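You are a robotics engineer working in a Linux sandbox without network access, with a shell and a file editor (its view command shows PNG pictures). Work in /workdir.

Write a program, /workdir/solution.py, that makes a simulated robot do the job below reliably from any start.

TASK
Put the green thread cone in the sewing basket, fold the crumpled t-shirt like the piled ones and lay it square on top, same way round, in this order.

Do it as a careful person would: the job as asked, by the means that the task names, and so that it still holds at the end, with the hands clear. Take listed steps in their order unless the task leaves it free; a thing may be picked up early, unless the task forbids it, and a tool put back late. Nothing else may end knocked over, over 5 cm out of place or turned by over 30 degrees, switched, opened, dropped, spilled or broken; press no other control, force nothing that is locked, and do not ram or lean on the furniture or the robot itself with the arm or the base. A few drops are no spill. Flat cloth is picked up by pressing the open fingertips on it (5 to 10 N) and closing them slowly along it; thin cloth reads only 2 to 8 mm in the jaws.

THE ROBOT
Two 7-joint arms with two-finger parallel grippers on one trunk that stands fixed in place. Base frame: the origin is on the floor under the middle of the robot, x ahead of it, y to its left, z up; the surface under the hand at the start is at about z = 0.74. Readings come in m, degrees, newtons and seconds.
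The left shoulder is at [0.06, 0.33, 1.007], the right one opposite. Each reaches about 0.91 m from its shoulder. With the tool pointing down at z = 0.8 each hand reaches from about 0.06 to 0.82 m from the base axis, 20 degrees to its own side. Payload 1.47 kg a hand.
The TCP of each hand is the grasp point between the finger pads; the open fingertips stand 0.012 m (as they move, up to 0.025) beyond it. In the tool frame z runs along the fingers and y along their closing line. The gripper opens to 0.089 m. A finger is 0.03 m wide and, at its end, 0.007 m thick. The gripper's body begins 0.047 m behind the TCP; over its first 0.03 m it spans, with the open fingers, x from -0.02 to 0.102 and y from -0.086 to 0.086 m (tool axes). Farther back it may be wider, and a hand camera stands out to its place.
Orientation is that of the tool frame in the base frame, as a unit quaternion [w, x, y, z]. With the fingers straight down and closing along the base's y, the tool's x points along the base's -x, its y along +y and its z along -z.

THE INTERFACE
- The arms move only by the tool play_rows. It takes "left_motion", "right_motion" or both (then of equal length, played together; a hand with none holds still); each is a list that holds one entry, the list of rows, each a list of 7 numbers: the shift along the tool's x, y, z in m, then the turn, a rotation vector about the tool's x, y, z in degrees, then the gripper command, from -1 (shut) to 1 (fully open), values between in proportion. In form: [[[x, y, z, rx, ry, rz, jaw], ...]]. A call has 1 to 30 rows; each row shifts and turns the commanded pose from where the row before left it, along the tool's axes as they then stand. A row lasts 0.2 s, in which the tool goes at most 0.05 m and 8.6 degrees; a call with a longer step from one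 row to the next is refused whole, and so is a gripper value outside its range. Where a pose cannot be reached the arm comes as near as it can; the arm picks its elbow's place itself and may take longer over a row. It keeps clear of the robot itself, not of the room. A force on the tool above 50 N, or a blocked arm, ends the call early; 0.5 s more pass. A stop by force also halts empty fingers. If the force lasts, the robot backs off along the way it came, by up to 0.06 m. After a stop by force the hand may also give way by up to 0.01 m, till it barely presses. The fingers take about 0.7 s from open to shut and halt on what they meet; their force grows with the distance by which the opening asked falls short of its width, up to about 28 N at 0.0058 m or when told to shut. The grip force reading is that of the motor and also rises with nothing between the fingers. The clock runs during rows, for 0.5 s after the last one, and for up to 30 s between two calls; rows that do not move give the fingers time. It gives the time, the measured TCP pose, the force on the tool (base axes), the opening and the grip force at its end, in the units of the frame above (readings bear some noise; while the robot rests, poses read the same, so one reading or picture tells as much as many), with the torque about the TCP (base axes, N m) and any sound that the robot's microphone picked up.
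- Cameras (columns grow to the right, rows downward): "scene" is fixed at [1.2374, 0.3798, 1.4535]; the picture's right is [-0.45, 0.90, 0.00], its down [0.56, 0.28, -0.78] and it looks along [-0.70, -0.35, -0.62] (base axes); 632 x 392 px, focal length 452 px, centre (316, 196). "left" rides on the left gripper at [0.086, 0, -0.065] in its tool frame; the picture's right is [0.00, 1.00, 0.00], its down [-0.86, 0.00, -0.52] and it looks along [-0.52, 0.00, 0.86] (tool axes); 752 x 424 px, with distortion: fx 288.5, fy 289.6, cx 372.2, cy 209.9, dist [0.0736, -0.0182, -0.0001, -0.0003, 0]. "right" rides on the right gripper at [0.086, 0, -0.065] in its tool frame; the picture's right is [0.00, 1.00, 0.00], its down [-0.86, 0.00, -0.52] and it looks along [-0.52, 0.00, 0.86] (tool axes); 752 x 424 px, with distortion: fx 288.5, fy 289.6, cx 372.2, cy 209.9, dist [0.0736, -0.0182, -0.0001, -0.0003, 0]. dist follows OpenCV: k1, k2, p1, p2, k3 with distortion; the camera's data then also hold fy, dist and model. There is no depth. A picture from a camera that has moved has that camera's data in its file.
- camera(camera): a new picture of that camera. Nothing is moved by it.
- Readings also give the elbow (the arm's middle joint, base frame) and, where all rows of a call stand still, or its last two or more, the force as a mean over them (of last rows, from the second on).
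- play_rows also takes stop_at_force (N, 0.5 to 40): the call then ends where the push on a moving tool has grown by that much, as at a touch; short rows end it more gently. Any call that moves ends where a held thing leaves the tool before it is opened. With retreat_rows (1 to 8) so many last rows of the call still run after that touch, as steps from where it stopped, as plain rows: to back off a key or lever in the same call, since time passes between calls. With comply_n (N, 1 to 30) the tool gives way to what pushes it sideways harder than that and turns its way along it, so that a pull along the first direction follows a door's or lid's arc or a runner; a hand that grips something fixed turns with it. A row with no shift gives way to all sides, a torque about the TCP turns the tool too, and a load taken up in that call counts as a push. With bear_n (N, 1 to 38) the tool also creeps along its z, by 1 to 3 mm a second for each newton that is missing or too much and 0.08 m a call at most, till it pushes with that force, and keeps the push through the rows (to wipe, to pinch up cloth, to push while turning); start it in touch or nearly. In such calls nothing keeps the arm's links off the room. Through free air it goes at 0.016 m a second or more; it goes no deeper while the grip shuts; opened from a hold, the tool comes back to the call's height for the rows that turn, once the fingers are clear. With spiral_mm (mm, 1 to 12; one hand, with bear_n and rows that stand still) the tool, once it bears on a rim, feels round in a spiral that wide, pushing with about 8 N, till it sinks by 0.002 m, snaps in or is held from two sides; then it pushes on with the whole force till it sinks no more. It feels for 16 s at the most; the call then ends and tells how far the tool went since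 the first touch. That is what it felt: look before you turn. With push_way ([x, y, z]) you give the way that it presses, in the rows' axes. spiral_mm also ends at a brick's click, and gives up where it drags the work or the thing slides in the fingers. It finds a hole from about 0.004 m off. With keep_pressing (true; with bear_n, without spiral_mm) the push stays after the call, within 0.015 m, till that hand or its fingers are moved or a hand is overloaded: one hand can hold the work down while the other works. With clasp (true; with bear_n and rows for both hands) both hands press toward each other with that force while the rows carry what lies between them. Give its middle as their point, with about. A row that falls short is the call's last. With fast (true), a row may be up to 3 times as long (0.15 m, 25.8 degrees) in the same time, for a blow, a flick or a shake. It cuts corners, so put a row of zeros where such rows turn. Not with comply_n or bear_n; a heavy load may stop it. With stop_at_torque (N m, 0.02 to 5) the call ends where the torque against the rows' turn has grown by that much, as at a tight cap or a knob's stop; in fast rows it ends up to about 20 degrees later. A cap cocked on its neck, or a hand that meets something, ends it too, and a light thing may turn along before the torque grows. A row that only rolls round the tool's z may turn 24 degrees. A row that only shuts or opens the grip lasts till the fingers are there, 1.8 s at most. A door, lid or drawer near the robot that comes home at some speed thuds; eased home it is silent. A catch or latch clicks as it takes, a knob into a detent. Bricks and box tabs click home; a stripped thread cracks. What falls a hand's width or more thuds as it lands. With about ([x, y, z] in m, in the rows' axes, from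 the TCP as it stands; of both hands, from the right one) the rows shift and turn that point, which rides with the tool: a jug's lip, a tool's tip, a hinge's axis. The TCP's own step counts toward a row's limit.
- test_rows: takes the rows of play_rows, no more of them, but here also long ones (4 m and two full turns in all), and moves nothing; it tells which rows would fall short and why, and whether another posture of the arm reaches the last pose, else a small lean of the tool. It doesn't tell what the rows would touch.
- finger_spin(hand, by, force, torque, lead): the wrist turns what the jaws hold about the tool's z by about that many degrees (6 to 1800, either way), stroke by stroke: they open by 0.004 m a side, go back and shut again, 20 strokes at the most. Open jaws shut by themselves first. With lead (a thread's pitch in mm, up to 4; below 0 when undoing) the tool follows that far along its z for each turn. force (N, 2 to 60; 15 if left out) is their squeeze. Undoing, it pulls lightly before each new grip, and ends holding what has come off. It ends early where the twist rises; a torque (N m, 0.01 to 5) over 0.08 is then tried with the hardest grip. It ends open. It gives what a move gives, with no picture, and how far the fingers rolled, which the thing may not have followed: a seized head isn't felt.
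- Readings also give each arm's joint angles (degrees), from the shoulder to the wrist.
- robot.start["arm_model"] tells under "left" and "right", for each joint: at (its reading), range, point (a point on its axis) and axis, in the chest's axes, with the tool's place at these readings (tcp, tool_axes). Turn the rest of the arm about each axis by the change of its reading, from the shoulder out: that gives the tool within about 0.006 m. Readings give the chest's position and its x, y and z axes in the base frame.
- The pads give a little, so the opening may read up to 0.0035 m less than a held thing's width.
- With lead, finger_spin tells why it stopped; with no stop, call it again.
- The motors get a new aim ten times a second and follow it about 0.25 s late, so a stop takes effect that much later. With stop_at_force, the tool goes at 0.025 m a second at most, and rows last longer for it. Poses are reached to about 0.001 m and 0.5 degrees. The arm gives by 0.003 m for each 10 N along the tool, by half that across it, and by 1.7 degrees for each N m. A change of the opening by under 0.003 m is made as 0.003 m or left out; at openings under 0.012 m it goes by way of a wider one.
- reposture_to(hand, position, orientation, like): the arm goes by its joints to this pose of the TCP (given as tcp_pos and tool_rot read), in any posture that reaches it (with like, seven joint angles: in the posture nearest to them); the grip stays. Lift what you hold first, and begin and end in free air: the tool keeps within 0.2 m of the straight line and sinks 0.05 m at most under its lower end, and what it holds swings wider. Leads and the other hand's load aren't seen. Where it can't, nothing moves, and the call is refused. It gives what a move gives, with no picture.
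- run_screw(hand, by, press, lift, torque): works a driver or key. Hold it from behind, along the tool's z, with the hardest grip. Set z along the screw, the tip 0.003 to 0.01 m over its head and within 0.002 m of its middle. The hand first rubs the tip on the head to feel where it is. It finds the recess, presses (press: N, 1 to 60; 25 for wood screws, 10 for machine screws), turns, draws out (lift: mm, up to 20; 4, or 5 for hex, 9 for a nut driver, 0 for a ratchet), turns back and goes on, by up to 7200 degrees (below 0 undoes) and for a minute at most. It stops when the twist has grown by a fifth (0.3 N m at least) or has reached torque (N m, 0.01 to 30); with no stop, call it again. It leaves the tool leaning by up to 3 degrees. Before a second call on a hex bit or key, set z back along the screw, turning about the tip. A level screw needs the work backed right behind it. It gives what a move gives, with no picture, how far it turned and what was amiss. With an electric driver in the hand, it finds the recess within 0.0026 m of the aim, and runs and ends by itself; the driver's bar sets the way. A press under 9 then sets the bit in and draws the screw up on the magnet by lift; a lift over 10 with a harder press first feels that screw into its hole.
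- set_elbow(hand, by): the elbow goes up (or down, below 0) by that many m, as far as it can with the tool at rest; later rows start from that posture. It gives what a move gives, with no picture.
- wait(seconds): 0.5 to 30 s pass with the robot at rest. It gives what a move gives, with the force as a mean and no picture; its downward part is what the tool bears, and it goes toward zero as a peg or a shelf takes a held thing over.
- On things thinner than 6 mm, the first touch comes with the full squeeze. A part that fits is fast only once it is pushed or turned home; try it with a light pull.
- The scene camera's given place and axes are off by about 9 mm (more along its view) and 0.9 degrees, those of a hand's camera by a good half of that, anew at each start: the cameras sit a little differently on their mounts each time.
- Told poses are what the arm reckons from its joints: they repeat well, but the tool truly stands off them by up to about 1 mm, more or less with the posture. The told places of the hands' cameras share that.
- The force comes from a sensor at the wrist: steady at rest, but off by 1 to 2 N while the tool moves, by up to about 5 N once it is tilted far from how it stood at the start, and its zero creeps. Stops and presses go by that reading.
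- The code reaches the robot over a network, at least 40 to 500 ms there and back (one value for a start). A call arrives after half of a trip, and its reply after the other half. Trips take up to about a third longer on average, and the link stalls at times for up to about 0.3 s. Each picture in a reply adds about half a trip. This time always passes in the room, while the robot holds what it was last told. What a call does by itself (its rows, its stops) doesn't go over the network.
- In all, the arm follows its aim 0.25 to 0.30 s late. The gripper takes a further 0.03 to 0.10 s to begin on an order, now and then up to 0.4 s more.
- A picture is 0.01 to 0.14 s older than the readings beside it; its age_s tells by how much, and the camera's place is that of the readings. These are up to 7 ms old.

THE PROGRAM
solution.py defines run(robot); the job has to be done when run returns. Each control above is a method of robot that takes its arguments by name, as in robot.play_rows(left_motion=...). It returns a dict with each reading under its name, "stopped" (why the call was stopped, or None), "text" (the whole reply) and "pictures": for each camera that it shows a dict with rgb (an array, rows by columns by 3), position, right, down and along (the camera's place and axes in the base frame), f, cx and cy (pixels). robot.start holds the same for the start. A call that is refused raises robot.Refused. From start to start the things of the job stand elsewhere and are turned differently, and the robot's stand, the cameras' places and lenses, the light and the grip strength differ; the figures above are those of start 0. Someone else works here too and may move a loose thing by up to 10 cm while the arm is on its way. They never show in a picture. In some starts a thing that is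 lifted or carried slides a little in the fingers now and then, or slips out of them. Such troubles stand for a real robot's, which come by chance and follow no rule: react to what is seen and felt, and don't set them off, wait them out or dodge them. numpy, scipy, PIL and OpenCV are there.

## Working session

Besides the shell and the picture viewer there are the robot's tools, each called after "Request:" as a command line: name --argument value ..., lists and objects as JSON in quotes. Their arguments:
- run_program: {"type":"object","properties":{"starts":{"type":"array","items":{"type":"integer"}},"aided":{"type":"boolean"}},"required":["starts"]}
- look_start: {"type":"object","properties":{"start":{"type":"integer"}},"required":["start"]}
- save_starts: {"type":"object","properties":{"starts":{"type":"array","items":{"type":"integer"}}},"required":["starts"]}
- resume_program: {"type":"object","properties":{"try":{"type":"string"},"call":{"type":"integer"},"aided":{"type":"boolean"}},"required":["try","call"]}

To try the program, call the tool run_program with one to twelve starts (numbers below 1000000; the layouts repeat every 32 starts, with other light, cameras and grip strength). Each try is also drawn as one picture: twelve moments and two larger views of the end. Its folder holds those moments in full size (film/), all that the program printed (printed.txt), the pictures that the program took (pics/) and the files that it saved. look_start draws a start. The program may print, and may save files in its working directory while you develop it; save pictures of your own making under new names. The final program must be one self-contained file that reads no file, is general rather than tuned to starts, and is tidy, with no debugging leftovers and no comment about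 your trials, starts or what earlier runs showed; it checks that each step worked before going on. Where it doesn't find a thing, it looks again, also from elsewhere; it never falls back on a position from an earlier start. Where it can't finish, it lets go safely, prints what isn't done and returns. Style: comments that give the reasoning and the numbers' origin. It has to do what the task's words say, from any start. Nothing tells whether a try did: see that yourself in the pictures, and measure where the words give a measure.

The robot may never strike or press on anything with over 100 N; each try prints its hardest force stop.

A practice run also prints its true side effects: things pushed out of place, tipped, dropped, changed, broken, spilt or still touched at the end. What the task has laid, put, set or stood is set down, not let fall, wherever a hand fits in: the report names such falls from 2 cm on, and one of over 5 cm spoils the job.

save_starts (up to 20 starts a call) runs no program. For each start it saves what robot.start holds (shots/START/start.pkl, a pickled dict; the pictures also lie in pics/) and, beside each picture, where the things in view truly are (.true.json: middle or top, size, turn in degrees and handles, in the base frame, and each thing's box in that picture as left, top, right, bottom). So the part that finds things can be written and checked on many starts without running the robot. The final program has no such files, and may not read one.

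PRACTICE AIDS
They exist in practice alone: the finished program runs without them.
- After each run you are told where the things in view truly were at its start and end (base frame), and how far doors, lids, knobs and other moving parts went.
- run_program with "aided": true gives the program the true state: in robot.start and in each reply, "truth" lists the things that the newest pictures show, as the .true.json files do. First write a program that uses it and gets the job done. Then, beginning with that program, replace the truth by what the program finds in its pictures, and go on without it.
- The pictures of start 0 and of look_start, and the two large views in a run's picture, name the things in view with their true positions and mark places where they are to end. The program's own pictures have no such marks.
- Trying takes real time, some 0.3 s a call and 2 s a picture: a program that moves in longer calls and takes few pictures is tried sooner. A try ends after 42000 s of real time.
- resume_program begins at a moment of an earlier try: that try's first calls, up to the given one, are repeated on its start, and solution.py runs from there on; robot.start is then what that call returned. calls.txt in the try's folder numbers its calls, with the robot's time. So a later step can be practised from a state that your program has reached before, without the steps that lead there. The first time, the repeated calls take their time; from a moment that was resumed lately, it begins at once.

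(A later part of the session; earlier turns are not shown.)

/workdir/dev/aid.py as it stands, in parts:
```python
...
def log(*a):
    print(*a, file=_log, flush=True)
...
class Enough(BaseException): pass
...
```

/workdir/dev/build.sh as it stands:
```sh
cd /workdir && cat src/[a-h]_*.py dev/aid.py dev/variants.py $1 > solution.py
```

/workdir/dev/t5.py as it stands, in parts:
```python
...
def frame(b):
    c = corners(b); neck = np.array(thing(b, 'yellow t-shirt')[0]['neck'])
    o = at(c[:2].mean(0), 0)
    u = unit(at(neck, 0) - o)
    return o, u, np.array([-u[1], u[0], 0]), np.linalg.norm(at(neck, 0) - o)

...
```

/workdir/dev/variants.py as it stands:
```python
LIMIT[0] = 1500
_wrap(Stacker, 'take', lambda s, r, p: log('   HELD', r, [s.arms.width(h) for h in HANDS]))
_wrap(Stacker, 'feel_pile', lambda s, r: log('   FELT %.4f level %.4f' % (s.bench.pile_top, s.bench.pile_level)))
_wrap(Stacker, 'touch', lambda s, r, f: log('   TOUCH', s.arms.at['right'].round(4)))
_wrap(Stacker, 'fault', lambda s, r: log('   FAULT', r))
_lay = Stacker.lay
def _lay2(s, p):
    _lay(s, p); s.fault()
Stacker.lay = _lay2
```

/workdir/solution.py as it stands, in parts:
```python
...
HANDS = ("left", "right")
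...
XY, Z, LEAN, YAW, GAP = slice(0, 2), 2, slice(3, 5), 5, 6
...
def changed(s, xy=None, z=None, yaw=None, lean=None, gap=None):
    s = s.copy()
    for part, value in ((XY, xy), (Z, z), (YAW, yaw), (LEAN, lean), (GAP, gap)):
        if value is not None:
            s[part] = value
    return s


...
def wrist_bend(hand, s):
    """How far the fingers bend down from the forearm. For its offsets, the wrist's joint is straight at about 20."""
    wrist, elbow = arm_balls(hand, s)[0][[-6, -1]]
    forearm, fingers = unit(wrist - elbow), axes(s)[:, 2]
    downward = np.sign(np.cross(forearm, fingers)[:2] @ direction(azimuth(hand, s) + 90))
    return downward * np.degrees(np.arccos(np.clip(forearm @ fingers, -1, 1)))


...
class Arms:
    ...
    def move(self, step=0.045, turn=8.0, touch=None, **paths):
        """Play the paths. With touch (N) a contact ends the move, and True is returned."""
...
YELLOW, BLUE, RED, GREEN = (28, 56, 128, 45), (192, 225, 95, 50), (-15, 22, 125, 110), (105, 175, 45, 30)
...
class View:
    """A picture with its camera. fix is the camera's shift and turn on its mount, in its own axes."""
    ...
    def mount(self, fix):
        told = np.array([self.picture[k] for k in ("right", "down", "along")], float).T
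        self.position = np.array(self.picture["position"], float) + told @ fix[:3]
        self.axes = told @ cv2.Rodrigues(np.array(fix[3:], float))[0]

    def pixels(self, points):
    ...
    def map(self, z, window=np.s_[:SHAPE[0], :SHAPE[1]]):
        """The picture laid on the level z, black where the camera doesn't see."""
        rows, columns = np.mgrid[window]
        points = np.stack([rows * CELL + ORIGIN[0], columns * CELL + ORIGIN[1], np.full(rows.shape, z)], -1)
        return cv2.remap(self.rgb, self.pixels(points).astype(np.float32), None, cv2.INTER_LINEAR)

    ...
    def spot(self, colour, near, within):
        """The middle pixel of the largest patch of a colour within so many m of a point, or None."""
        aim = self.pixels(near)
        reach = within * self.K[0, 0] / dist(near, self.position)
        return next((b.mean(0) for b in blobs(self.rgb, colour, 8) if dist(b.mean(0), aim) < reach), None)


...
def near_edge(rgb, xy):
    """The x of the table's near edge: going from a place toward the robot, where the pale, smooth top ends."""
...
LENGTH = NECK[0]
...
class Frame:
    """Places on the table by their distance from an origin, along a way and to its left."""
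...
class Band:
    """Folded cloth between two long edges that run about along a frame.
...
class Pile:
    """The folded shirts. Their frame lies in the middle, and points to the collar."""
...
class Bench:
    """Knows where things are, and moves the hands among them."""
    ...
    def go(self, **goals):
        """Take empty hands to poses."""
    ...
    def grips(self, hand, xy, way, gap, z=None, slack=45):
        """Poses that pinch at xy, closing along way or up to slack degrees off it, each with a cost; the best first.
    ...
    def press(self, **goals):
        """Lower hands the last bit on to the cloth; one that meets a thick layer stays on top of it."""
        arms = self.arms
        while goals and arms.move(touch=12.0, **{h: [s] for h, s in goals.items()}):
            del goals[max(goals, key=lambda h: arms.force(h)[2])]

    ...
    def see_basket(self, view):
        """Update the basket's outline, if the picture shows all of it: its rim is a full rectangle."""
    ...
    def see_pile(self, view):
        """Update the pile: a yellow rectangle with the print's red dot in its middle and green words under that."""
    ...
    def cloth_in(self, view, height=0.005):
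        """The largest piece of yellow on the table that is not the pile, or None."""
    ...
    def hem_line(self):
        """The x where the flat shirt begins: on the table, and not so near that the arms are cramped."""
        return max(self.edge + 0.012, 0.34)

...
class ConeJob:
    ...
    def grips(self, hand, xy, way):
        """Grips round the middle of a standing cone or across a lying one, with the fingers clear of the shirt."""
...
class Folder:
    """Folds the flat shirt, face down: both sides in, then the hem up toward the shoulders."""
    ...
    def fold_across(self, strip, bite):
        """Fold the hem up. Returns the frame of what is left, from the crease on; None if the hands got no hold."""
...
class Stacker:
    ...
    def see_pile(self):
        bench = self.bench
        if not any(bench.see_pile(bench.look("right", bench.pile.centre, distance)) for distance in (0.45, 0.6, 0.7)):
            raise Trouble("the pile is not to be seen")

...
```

```bash
cd /workdir; cat > dev/state_of.py <<'EOF'
# usage: state_of.py rundir : prints code that sets up the bench as the survey of that tidy run left it
import sys,glob,os,json
exec(''.join(open(f).read() for f in sorted(glob.glob('src/[a-h]_*.py'))))
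def load(f):
    p=json.load(open(f[:-4]+'.json')); p['rgb']=cv2.imread(f)[:,:,::-1].copy(); return p
d=sys.argv[1]
fs=[f for f in sorted(glob.glob(d+'/pics/*.png'),key=lambda f:int(os.path.basename(f).split('_')[0])) if '/000_' not in f][:14]
b=Bench.__new__(Bench); b.table=0.74; b.pile_level=0.775; b.pile=None; b.centre=np.array([0.55,0.0])
P=[load(f) for f in fs]; right=[i for i,f in enumerate(fs) if 'right' in f]
assert b.see_basket(View(P[0])) and b.see_pile(View(P[right[0]]))
b.centre[1] = (b.basket[:, 1].min() + b.pile.outline[:, 1].max()) / 2
dot=np.r_[b.pile.dot,b.pile_level]; seen=[]
for i in right[1:8]:
    v=View(P[i]); px=v.spot(RED,dot,0.04)
    if px is not None: seen.append((v,px))
def misses(x):
    for v,_ in seen: v.mount(x[:6])
    return np.r_[np.ravel([v.pixels(x[6:])-p for v,p in seen])/0.5,x[:3]/0.005,x[3:6]/0.01,(x[6:]-dot)/0.02]
x=least_squares(misses,np.r_[np.zeros(6),dot],loss='soft_l1',x_scale=0.01).x; fix=x[:6]; b.pile_level=x[8]; b.pile_top=x[8]+0.008
b.see_pile(View(P[right[8]],fix))
b.edge=near_edge(View(P[right[9]],fix).map(0.74),(0.55,b.centre[1])); b.centre[0]=b.hem_line()+LENGTH/2
L=lambda a:'np.array(%s)'%np.round(a,5).tolist()
print('def setup(robot):\n    b = Bench(robot)')
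print('    b.fix["right"], b.pile_level, b.pile_top, b.edge, b.centre, b.basket = %s, %.5f, %.5f, %.4f, %s, %s'%(L(fix),b.pile_level,b.pile_top,b.edge,L(b.centre),L(b.basket)))
print('    b.pile = Pile(Frame(%s, %.2f), %.4f, %.4f, %s)\n    return b'%(L(b.pile.centre),b.pile.frame.angle,b.pile.length,b.pile.width,L(b.pile.dot)))
EOF
python3 dev/state_of.py runs/038_start432 > dev/st432.py; cat dev/st432.py
cat > dev/p1.py <<'EOF'
def _run(robot):
    b = setup(robot); arms = b.arms
    cloth = b.cloth_in(View(robot.start['pictures']['right'], b.fix['right']))
    strip = Band(cloth, Frame((0.34, 0.0), 0))
    def pinch(grips, ends=None):
        b.go(**{h: changed(s, z=s[Z] + 0.02) for h, s in grips.items()})
        b.press(**grips)
        log('GRIPS', grips, ends, {h: (wrist_bend(h, grips[h]), wrist_bend(h, ends[h])) for h in HANDS})
        first = dict(arms.at)
        for k in (0.25, 0.5, 0.75, 1):
            arms.move(**{h: [changed(s + (ends[h] - grips[h]) * k, gap=s[GAP] * (1 - k))] for h, s in first.items()})
            log('    elbows', arms.reading['left_elbow'], arms.reading['right_elbow'])
        raise Enough()
    b.pinch = pinch
    Folder(b, None).fold_across(strip, 0.022)
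EOF
cat dev/st432.py dev/p1.py > dev/x.py; sh dev/build.sh dev/x.py; python3 -m py_compile solution.py; grep -h -A1 "press:" runs/029_start*/log.txt | grep -A1 -E "w0.0(39|40).*w0.0(39|40)" | grep -v '^--' | sed -E 's/ t=[0-9.]+ r=[0-9]+//' | awk '{a=$0; getline b; if (match(a,/l\[0\.[34][0-9]* +-?0\.[01]/) && match(a,/r\[ ?0\.[34]/)) print a "\n" b}' | cut -c1-200 | head -60
```

```text
def setup(robot):
    b = Bench(robot)
    b.fix["right"], b.pile_level, b.pile_top, b.edge, b.centre, b.basket = np.array([0.00404, -0.00319, -0.00235, -0.005, -0.00297, -0.00386]), 0.76802, 0.77602, 0.1980, np.array([0.553, -0.01588]), np.array([[0.27706, 0.32624], [0.45306, 0.28224], [0.48694, 0.41776], [0.31094, 0.46176]])
    b.pile = Pile(Frame(np.array([0.33536, -0.40112]), -2.79), 0.2180, 0.1821, np.array([0.316, -0.4]))
    return b
103 play press:936 l[0.458 0.156 0.767] F[ 0.  -0.2  1.6] w0.0400 j[ 22  15   2 136  -1  29  45] r[ 0.471 -0.255  0.766] F[-0.4 -0.2  2.1] w0.0405 j[ 12  13  -2 140   1  27  18]
104 play pinch:951 l[0.458 0.156 0.767] F[ 0.3 -1.3  3.1] w0.0024 j[ 22  15   2 137  -1  28  45] r[ 0.471 -0.255  0.767] F[0.1 0.8 3.2] w0.0029 j[ 12  12  -2 140   1  27  18]
179 play press:936 l[0.402 0.068 0.768] F[0.4 0.  0.7] w0.0400 j[  7  15  29 141 -24  23 134] r[ 0.373 -0.058  0.769] F[-0.1  0.1  0.3] w0.0400 j[ 30   9  11 149   8  13 121]
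180 play pinch:951 l[0.416 0.064 0.768] F[-1.   0.7  4.9] w0.0040 j[ 15  14  18 143 -41  14 149] r[ 0.387 -0.056  0.768] F[-0.7 -0.2  4.1] w0.0035 j[ 46  11  -7 150 -17   5 143]
92 play press:936 l[0.402 0.053 0.769] F[-1.  -0.2  6.7] w0.0403 j[ 22  16  16 136  -9  29  44] r[ 0.477 -0.212  0.769] F[-1.6  0.9  7.7] w0.0399 j[ 15  14   1 137   0  29   5]
93 play pinch:951 l[0.402 0.052 0.769] F[-0.3 -1.6  6.9] w0.0030 j[ 22  16  16 135  -9  29  44] r[ 0.478 -0.212  0.77 ] F[-0.2  2.1  9. ] w0.0049 j[ 15  14   1 137   0  28   5]
179 play press:936 l[0.338 0.07  0.769] F[-0.3 -0.3 -0.3] w0.0399 j[ -8   6  47 157  -5   8 136] r[ 0.341 -0.065  0.768] F[0.2 0.3 0.5] w0.0399 j[ 43   7   1 150 -11  20 142]
180 play pinch:951 l[0.351 0.069 0.769] F[-0.9 -0.3  3.5] w0.0034 j[ 22   7  11 155 -52   1 176] r[ 0.355 -0.064  0.768] F[-1.4  0.4  6. ] w0.0034 j[ 48   7  -7 151 -37  13 165]
162 play press:936 l[0.342 0.068 0.767] F[0.  0.3 1.3] w0.0399 j[-15  13  55 148 -36  24 163] r[ 0.346 -0.055  0.769] F[0.7 0.4 0.5] w0.0399 j[ 33   7  11 153  13  10 120]
163 play pinch:951 l[0.356 0.068 0.768] F[-0.5 -0.9  4.9] w0.0049 j[ 15   8  24 150 -48  17 175] r[ 0.36  -0.054  0.769] F[-0.1  0.7  3.4] w0.0042 j[ 52   8 -11 156 -11  -2 141]
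145 play press:936 l[0.459 0.114 0.768] F[-0.5  0.1  1.8] w0.0399 j[ 15  18  13 132  -8  31  48] r[ 0.464 -0.147  0.774] F[ 0.  -0.6  3.4] w0.0405 j[ 20  15   4 135  -1  30  35] 
   !! stopped in row 1 (right hand): the force on the tool changed by as much as was asked; the commanded pose now lies on the row's line, as far along as the tool got
231 play press:936 l[0.348 0.063 0.767] F[-0.3  0.7  2.7] w0.0405 j[ -1  11  42 147 -29  23 157] r[ 0.348 -0.06   0.769] F[ 0.1 -0.6  0.6] w0.0399 j[ 38   6   6 153  16  10 118]
232 play pinch:951 l[0.363 0.062 0.768] F[-1.3 -0.6  6.4] w0.0039 j[ 12  10  28 148 -49  18 175] r[ 0.364 -0.059  0.768] F[-0.1 -0.7  3.1] w0.0048 j[ 55   8 -13 156  -6  -1 137]
189 play press:936 l[0.344 0.066 0.767] F[-0.3 -0.1  2. ] w0.0399 j[-72 -15 121 149  23  22 120] r[ 0.349 -0.061  0.768] F[ 0.4 -1.3  4.4] w0.0399 j[ 38   7   6 153  17  10 116]
190 play pinch:951 l[0.359 0.065 0.768] F[-1.4 -0.9  8. ] w0.0044 j[-67 -18 119 151  24  12 123] r[ 0.363 -0.059  0.768] F[-1.3  0.2  6.9] w0.0048 j[ 55   8 -12 156  -1  -2 133]
431 play press:936 l[0.346 0.067 0.767] F[-0.3 -0.8  1. ] w0.0399 j[-73 -15 122 149  23  21 118] r[ 0.345 -0.055  0.768] F[0.  0.1 0.1] w0.0405 j[ 41   7   4 153  17  10 118]
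432 play pinch:951 l[0.36  0.066 0.768] F[-1.4 -0.8  4.7] w0.0041 j[-69 -18 120 152  23  11 121] r[ 0.36  -0.054  0.768] F[-0.5  0.   2.7] w0.0065 j[ 59   8 -16 156  -5  -1 139]
176 play press:936 l[0.343 0.076 0.768] F[-0.6 -0.9  1.4] w0.0397 j[-14  11  53 150 -33  23 159] r[ 0.344 -0.046  0.77 ] F[-0.1  0.1  0.6] w0.0397 j[ 52   7  -5 152  19  10 118]
177 play pinch:951 l[0.359 0.075 0.768] F[-2.1 -1.2  7.5] w0.0041 j[  7   8  31 150 -50  17 175] r[ 0.36  -0.045  0.77 ] F[-0.4  0.   4.5] w0.0041 j[ 64   9 -18 155   5  -1 131]
343 play press:936 l[0.423 0.18  0.768] F[-1.3 -1.9  4.1] w0.0400 j[ -4  10  25 145  -9  26  48] r[ 0.456 -0.212  0.768] F[-0.8  0.3  3.6] w0.0397 j[ 26  12  -9 141   4  27  22]
344 play pinch:951 l[0.423 0.18  0.768] F[-0.3 -1.6  5.4] w0.0023 j[ -4  10  25 145  -9  26  48] r[ 0.456 -0.212  0.768] F[-0.2  0.4  4.5] w0.0041 j[ 26  12  -9 141   5  27  22]
392 play press:936 l[0.345 0.07  0.768] F[-1.5 -1.1  2.6] w0.0397 j[-10  11  50 149 -32  23 158] r[ 0.344 -0.057  0.77 ] F[ 0.1 -0.6  1.5] w0.0403 j[ 38   6   7 154  15  10 120]
393 play pinch:951 l[0.359 0.069 0.768] F[-1.5 -0.8  7.6] w0.0035 j[  8   9  31 149 -50  17 175] r[ 0.359 -0.056  0.77 ] F[-0.2 -0.7  6.6] w0.0041 j[ 56   8 -15 156 -10  -1 142]
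124 play press:936 l[0.499 0.178 0.77 ] F[-1.1 -0.6  7.6] w0.0404 j[ -1  20  20 130 -12  32  32] r[ 0.477 -0.148  0.768] F[-0.5 -0.5  3.1] w0.0396 j[ 20  17   3 132  -2  30  41]
125 play pinch:951 l[0.5   0.177 0.77 ] F[ 0.2 -1.5  7.1] w0.0036 j[ -1  20  20 130 -12  32  32] r[ 0.478 -0.148  0.768] F[0.  0.7 3.8] w0.0040 j[ 21  18   3 132  -2  30  41]
284 play press:936 l[0.346 0.068 0.77 ] F[-0.9 -0.5  1. ] w0.0396 j[ -9   8  48 155  -9   9 135] r[ 0.345 -0.058  0.768] F[-0.2 -0.6  1.2] w0.0400 j[ 38   8   6 148 -14  21 147]
285 play pinch:951 l[0.361 0.067 0.769] F[-1.7 -0.7  5.8] w0.0048 j[ 20   8  12 154 -45   1 166] r[ 0.359 -0.058  0.768] F[ 0.3 -0.1  4.3] w0.0044 j[ 44   8  -2 149 -38  15 169]
175 play press:936 l[0.35 0.04 0.77] F[0.3 0.7 0.6] w0.0395 j[ 10  10  33 150   2  12 120] r[ 0.328 -0.091  0.768] F[-1.1  0.1  2.7] w0.0400 j[ 41   3   1 155 -13  20 139]
176 play pinch:951 l[0.364 0.037 0.769] F[-0.2  1.3  5.2] w0.0039 j[ 29  10  11 153 -18   0 137] r[ 0.342 -0.088  0.769] F[-1.7  0.4  7.3] w0.0047 j[ 44   4  -3 154 -39  16 163]
160 play press:936 l[0.325 0.129 0.77 ] F[0.  0.2 1.1] w0.0405 j[-14  -4  56 161  73  14  60] r[0.356 0.002 0.768] F[ 0.3 -0.2  1.9] w0.0397 j[ 59  15 -10 138  -2  23 128]
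161 play pinch:951 l[0.34  0.127 0.77 ] F[-0.7  0.   7.8] w0.0043 j[ -9   5  56 155 104  -3  31] r[0.37  0.007 0.768] F[-1.3  0.2  6.1] w0.0041 j[ 68  16 -19 141 -14  13 140]
468 play press:936 l[0.33  0.119 0.771] F[-0.3  0.3  1.5] w0.0405 j[-14  -1  57 160  70  12  65] r[ 0.362 -0.003  0.767] F[-0.3 -0.3  1.7] w0.0397 j[ 55  15  -7 138  -4  22 128]
469 play pinch:951 l[0.344 0.117 0.77 ] F[0.2 0.4 7.3] w0.0041 j[ -5   8  53 153 106  -5  30] r[0.376 0.002 0.768] F[-1.1 -0.7  5.9] w0.0035 j[ 63  16 -16 141 -17  12 140]
90 play press:936 l[0.426 0.024 0.772] F[-0.3 -0.1  7.2] w0.0408 j[ 25  21  15 127  -9  32  46] r[ 0.484 -0.251  0.768] F[-0.6  0.   5. ] w0.0400 j[ 12  14  -1 137   1  28 -11]
91 play pinch:951 l[0.426 0.025 0.77 ] F[-0.8 -0.3  4.1] w0.0035 j[ 25  21  15 127  -9  33  46] r[ 0.485 -0.25   0.769] F[-0.8  0.7  6.9] w0.0041 j[ 12  14  -1 137   1  28 -11]
177 play press:936 l[0.349 0.084 0.767] F[-0.7  0.5  2.9] w0.0400 j[ -8   9  46 150 -28  21 150] r[ 0.341 -0.045  0.768] F[-0.2  0.3  1.2] w0.0397 j[ 37   7   9 151  14  13 110]
178 play pinch:951 l[0.364 0.082 0.768] F[-1.2  0.   8.1] w0.0043 j[  1   9  35 151 -51  16 170] r[ 0.355 -0.041  0.769] F[-0.8 -0.2  4.7] w0.0035 j[ 51   9  -8 153 -10   3 132]
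165 play press:936 l[0.332 0.075 0.767] F[-0.7  0.2  0.2] w0.0405 j[-60 -18 111 150  30  24 104] r[ 0.372 -0.048  0.769] F[ 0.2 -0.3  1. ] w0.0400 j[ 52  11  -9 145  30  17  85]
166 play pinch:951 l[0.345 0.071 0.767] F[-0.6  0.6  0.1] w0.0023 j[-56 -25 111 150  30  20 109] r[ 0.386 -0.043  0.768] F[-0.3 -0.5  2.7] w0.0044 j[ 53  12  -6 147  43   5  76]
332 play press:936 l[0.324 0.083 0.769] F[-0.9  0.4  0.1] w0.0405 j[-27   6  67 158  -4  12 119] r[ 0.36  -0.046  0.767] F[ 0.7 -0.8  1. ] w0.0400 j[ 44  10   0 145  -8  20 125]
333 play pinch:951 l[0.339 0.076 0.768] F[-3.   0.6  8. ] w0.0023 j[ -3   6  39 156 -40   8 150] r[ 0.374 -0.041  0.767] F[-0.9 -1.4  6. ] w0.0039 j[ 51  11 -10 148 -26  10 140]
```

Request:
resume_program --try "038_start432" --call 169

```text
start 432: the program ran to its end; ended at 305 s after 7 calls; force stops 0; side effects: tee shirt is still touched; picture: runs/040_start432/film.png
truly, at the start (base frame, m): green thread cone middle [0.245, -0.208, 0.783], turned -107.0 degrees; tee basket top [0.373, 0.369, 0.744], turned -104.0 degrees; yellow t-shirt middle [0.48, -0.08, 0.764], its own corners (two of the hem, then the upper outer ends) [[0.464, -0.053, 0.741], [0.459, -0.078, 0.741], [0.515, -0.121, 0.741], [0.397, -0.086, 0.747]], the middle of its top edge [0.538, -0.063, 0.75], 23% lying open; sewing basket middle [0.373, 0.369, 0.765], turned -104.0 degrees; folded yellow t-shirt middle [0.334, -0.401, 0.771], turned -92.0 degrees; folded yellow t-shirt middle [0.345, -0.412, 0.75], turned -94.0 degrees
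truly, at the end (base frame, m): green thread cone middle [0.381, 0.372, 0.787], turned -32.0 degrees; tee basket top [0.374, 0.369, 0.744], turned -104.0 degrees; yellow t-shirt middle [0.557, 0.004, 0.749], its own corners (two of the hem, then the upper outer ends) [[0.356, -0.051, 0.76], [0.358, 0.05, 0.763], [0.634, 0.051, 0.771], [0.648, -0.025, 0.764]], the middle of its top edge [0.754, 0.001, 0.742], 47% lying open; sewing basket middle [0.374, 0.369, 0.765], turned -104.0 degrees; folded yellow t-shirt middle [0.334, -0.401, 0.771], turned -92.0 degrees
time limit
```

```bash
cd /workdir; cp dev/solution_038.py solution.py; cat runs/040_start432/printed.txt; cat runs/040_start432/log.txt | cut -c1-420
```

```text
time limit
layout 30
   BAND [0.339 0.007] -1.3 length 0.425 width 0.166 bulge 0.004
   PAIR [156, 150] (44, [([5.0, -0.0, 269.0], [-5.0, -8.0, 269.0]), ([6.0, 10.0, 89.0], [-8.0, 18.0, 89.0])])
2 play pinch:2159 t=298.1 r=5 l[0.343 0.064 0.788] F[-0.1  0.1 -0.3] w0.0400 j[-16   7  59 149 -22  25 150] r[ 0.338 -0.049  0.79 ] F[-0.1  0.  -0.1] w0.0400 j[ 45   2   1 153  12  14 126]
3 play press:945 t=299.4 r=11 l[0.343 0.063 0.768] F[ 0.5 -0.1  1. ] w0.0400 j[ -8  12  48 148 -32  23 158] r[ 0.338 -0.049  0.77 ] F[0.  0.2 0.1] w0.0400 j[ 45   6   2 153  15  10 123]
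GRIPS {'left': array([ 3.44382171e-01,  6.36504293e-02,  7.42087835e-01,  5.49865414e+00,
       -1.21666193e-01,  2.68732449e+02,  4.00000000e-02]), 'right': array([ 3.41983022e-01, -4.47781223e-02,  7.44675425e-01,  5.71986540e+00,
        9.87588679e+00,  8.87324495e+01,  4.00000000e-02])} {'left': array([ 3.62377766e-01,  6.32522491e-02,  7.40693453e-01,  1.39965742e+01,
       -3.09695763e-01,  2.68732449e+02,  0.00000000e+00]), 'right': array([ 3.59978617e-01, -4.51763026e-02,  7.43263663e-01,  1.42177854e+01,
        9.68785722e+00,  8.87324495e+01,  0.00000000e+00])} {'left': (np.float64(32.287902042791714), np.float64(24.410712619048393)), 'right': (np.float64(21.918357448310978), np.float64(12.025349970978183))}
4 play pinch:2164 t=300.7 r=12 l[0.347 0.063 0.768] F[0.  0.5 2.7] w0.0299 j[ -5  11  46 148 -37  22 162] r[ 0.341 -0.049  0.77 ] F[-0.8  0.3  1.2] w0.0304 j[ 47   6   0 154  10   7 127]
    elbows [0.1549, 0.301, 1.2878] [0.1189, -0.2678, 1.2921]
5 play pinch:2164 t=302.1 r=15 l[0.35  0.063 0.768] F[0.  0.7 5.1] w0.0200 j[ -3  11  43 148 -42  20 167] r[ 0.346 -0.049  0.769] F[ 0.  -0.2  2.2] w0.0203 j[ 49   7  -4 155   5   5 132]
    elbows [0.1539, 0.2992, 1.2879] [0.1189, -0.266, 1.2919]
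6 play pinch:2164 t=303.4 r=13 l[0.354 0.062 0.768] F[-0.9  0.   5.8] w0.0093 j[ -1  11  41 148 -46  19 171] r[ 0.349 -0.05   0.769] F[-0.6  0.2  1.8] w0.0084 j[ 56   7 -11 156  -3   2 139]
    elbows [0.154, 0.297, 1.2881] [0.1192, -0.263, 1.2909]
7 play pinch:2164 t=304.9 r=15 l[0.357 0.062 0.768] F[-1.5  0.   5.5] w0.0043 j[  9   9  30 149 -50  17 175] r[ 0.353 -0.049  0.769] F[-0.4  0.2  3.5] w0.0035 j[ 63   8 -19 156 -10  -1 145]
    elbows [0.1471, 0.2888, 1.2891] [0.1171, -0.2579, 1.29]
```

```bash
cd /workdir; ls; ls src dev | head -120; cmp solution.py dev/solution_038.py && echo same; wc -l solution.py
```

```text
__pycache__
dev
pics
runs
shots
solution.py
src
start0
dev:
aid.py
all.sh
build.sh
c1.py
c2.py
chk.py
close.py
cone_sheet.py
crop.py
dbg.py
ds.pkl
ds.py
e1.py
e2.py
e3.py
e322.py
e4.py
e5.py
e6.py
e7.py
e8.py
f1.py
f2.py
f3.py
fl.py
h1.py
ik.py
k1.py
k2.py
lay.py
layouts.pkl
lib.py
list.txt
m0.png
m1.png
m1.py
m2.png
m2.py
m3.png
mock.py
mont.py
mp.py
o1.py
p1.py
pk.py
s1.png
s2.png
seq.py
sheet.py
show.py
solution_038.py
src_011
src_012
src_021
src_024
src_025
src_026
src_027
src_028
src_029
src_036
src_037
st.py
st432.py
stack.py
state_of.py
t1.py
t2.py
t3.py
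t4.py
t5.py
t6.py
tf.py
truth.pkl
truth.py
v.png
v1.png
v2.png
v3.png
variants.py
x
x.py
xb.py
xmock.py

src:
a_core.py
b_see.py
c_shirt.py
d_bench.py
e_cone.py
f_spread.py
g_fold.py
h_stack.py
same
2061 solution.py
```

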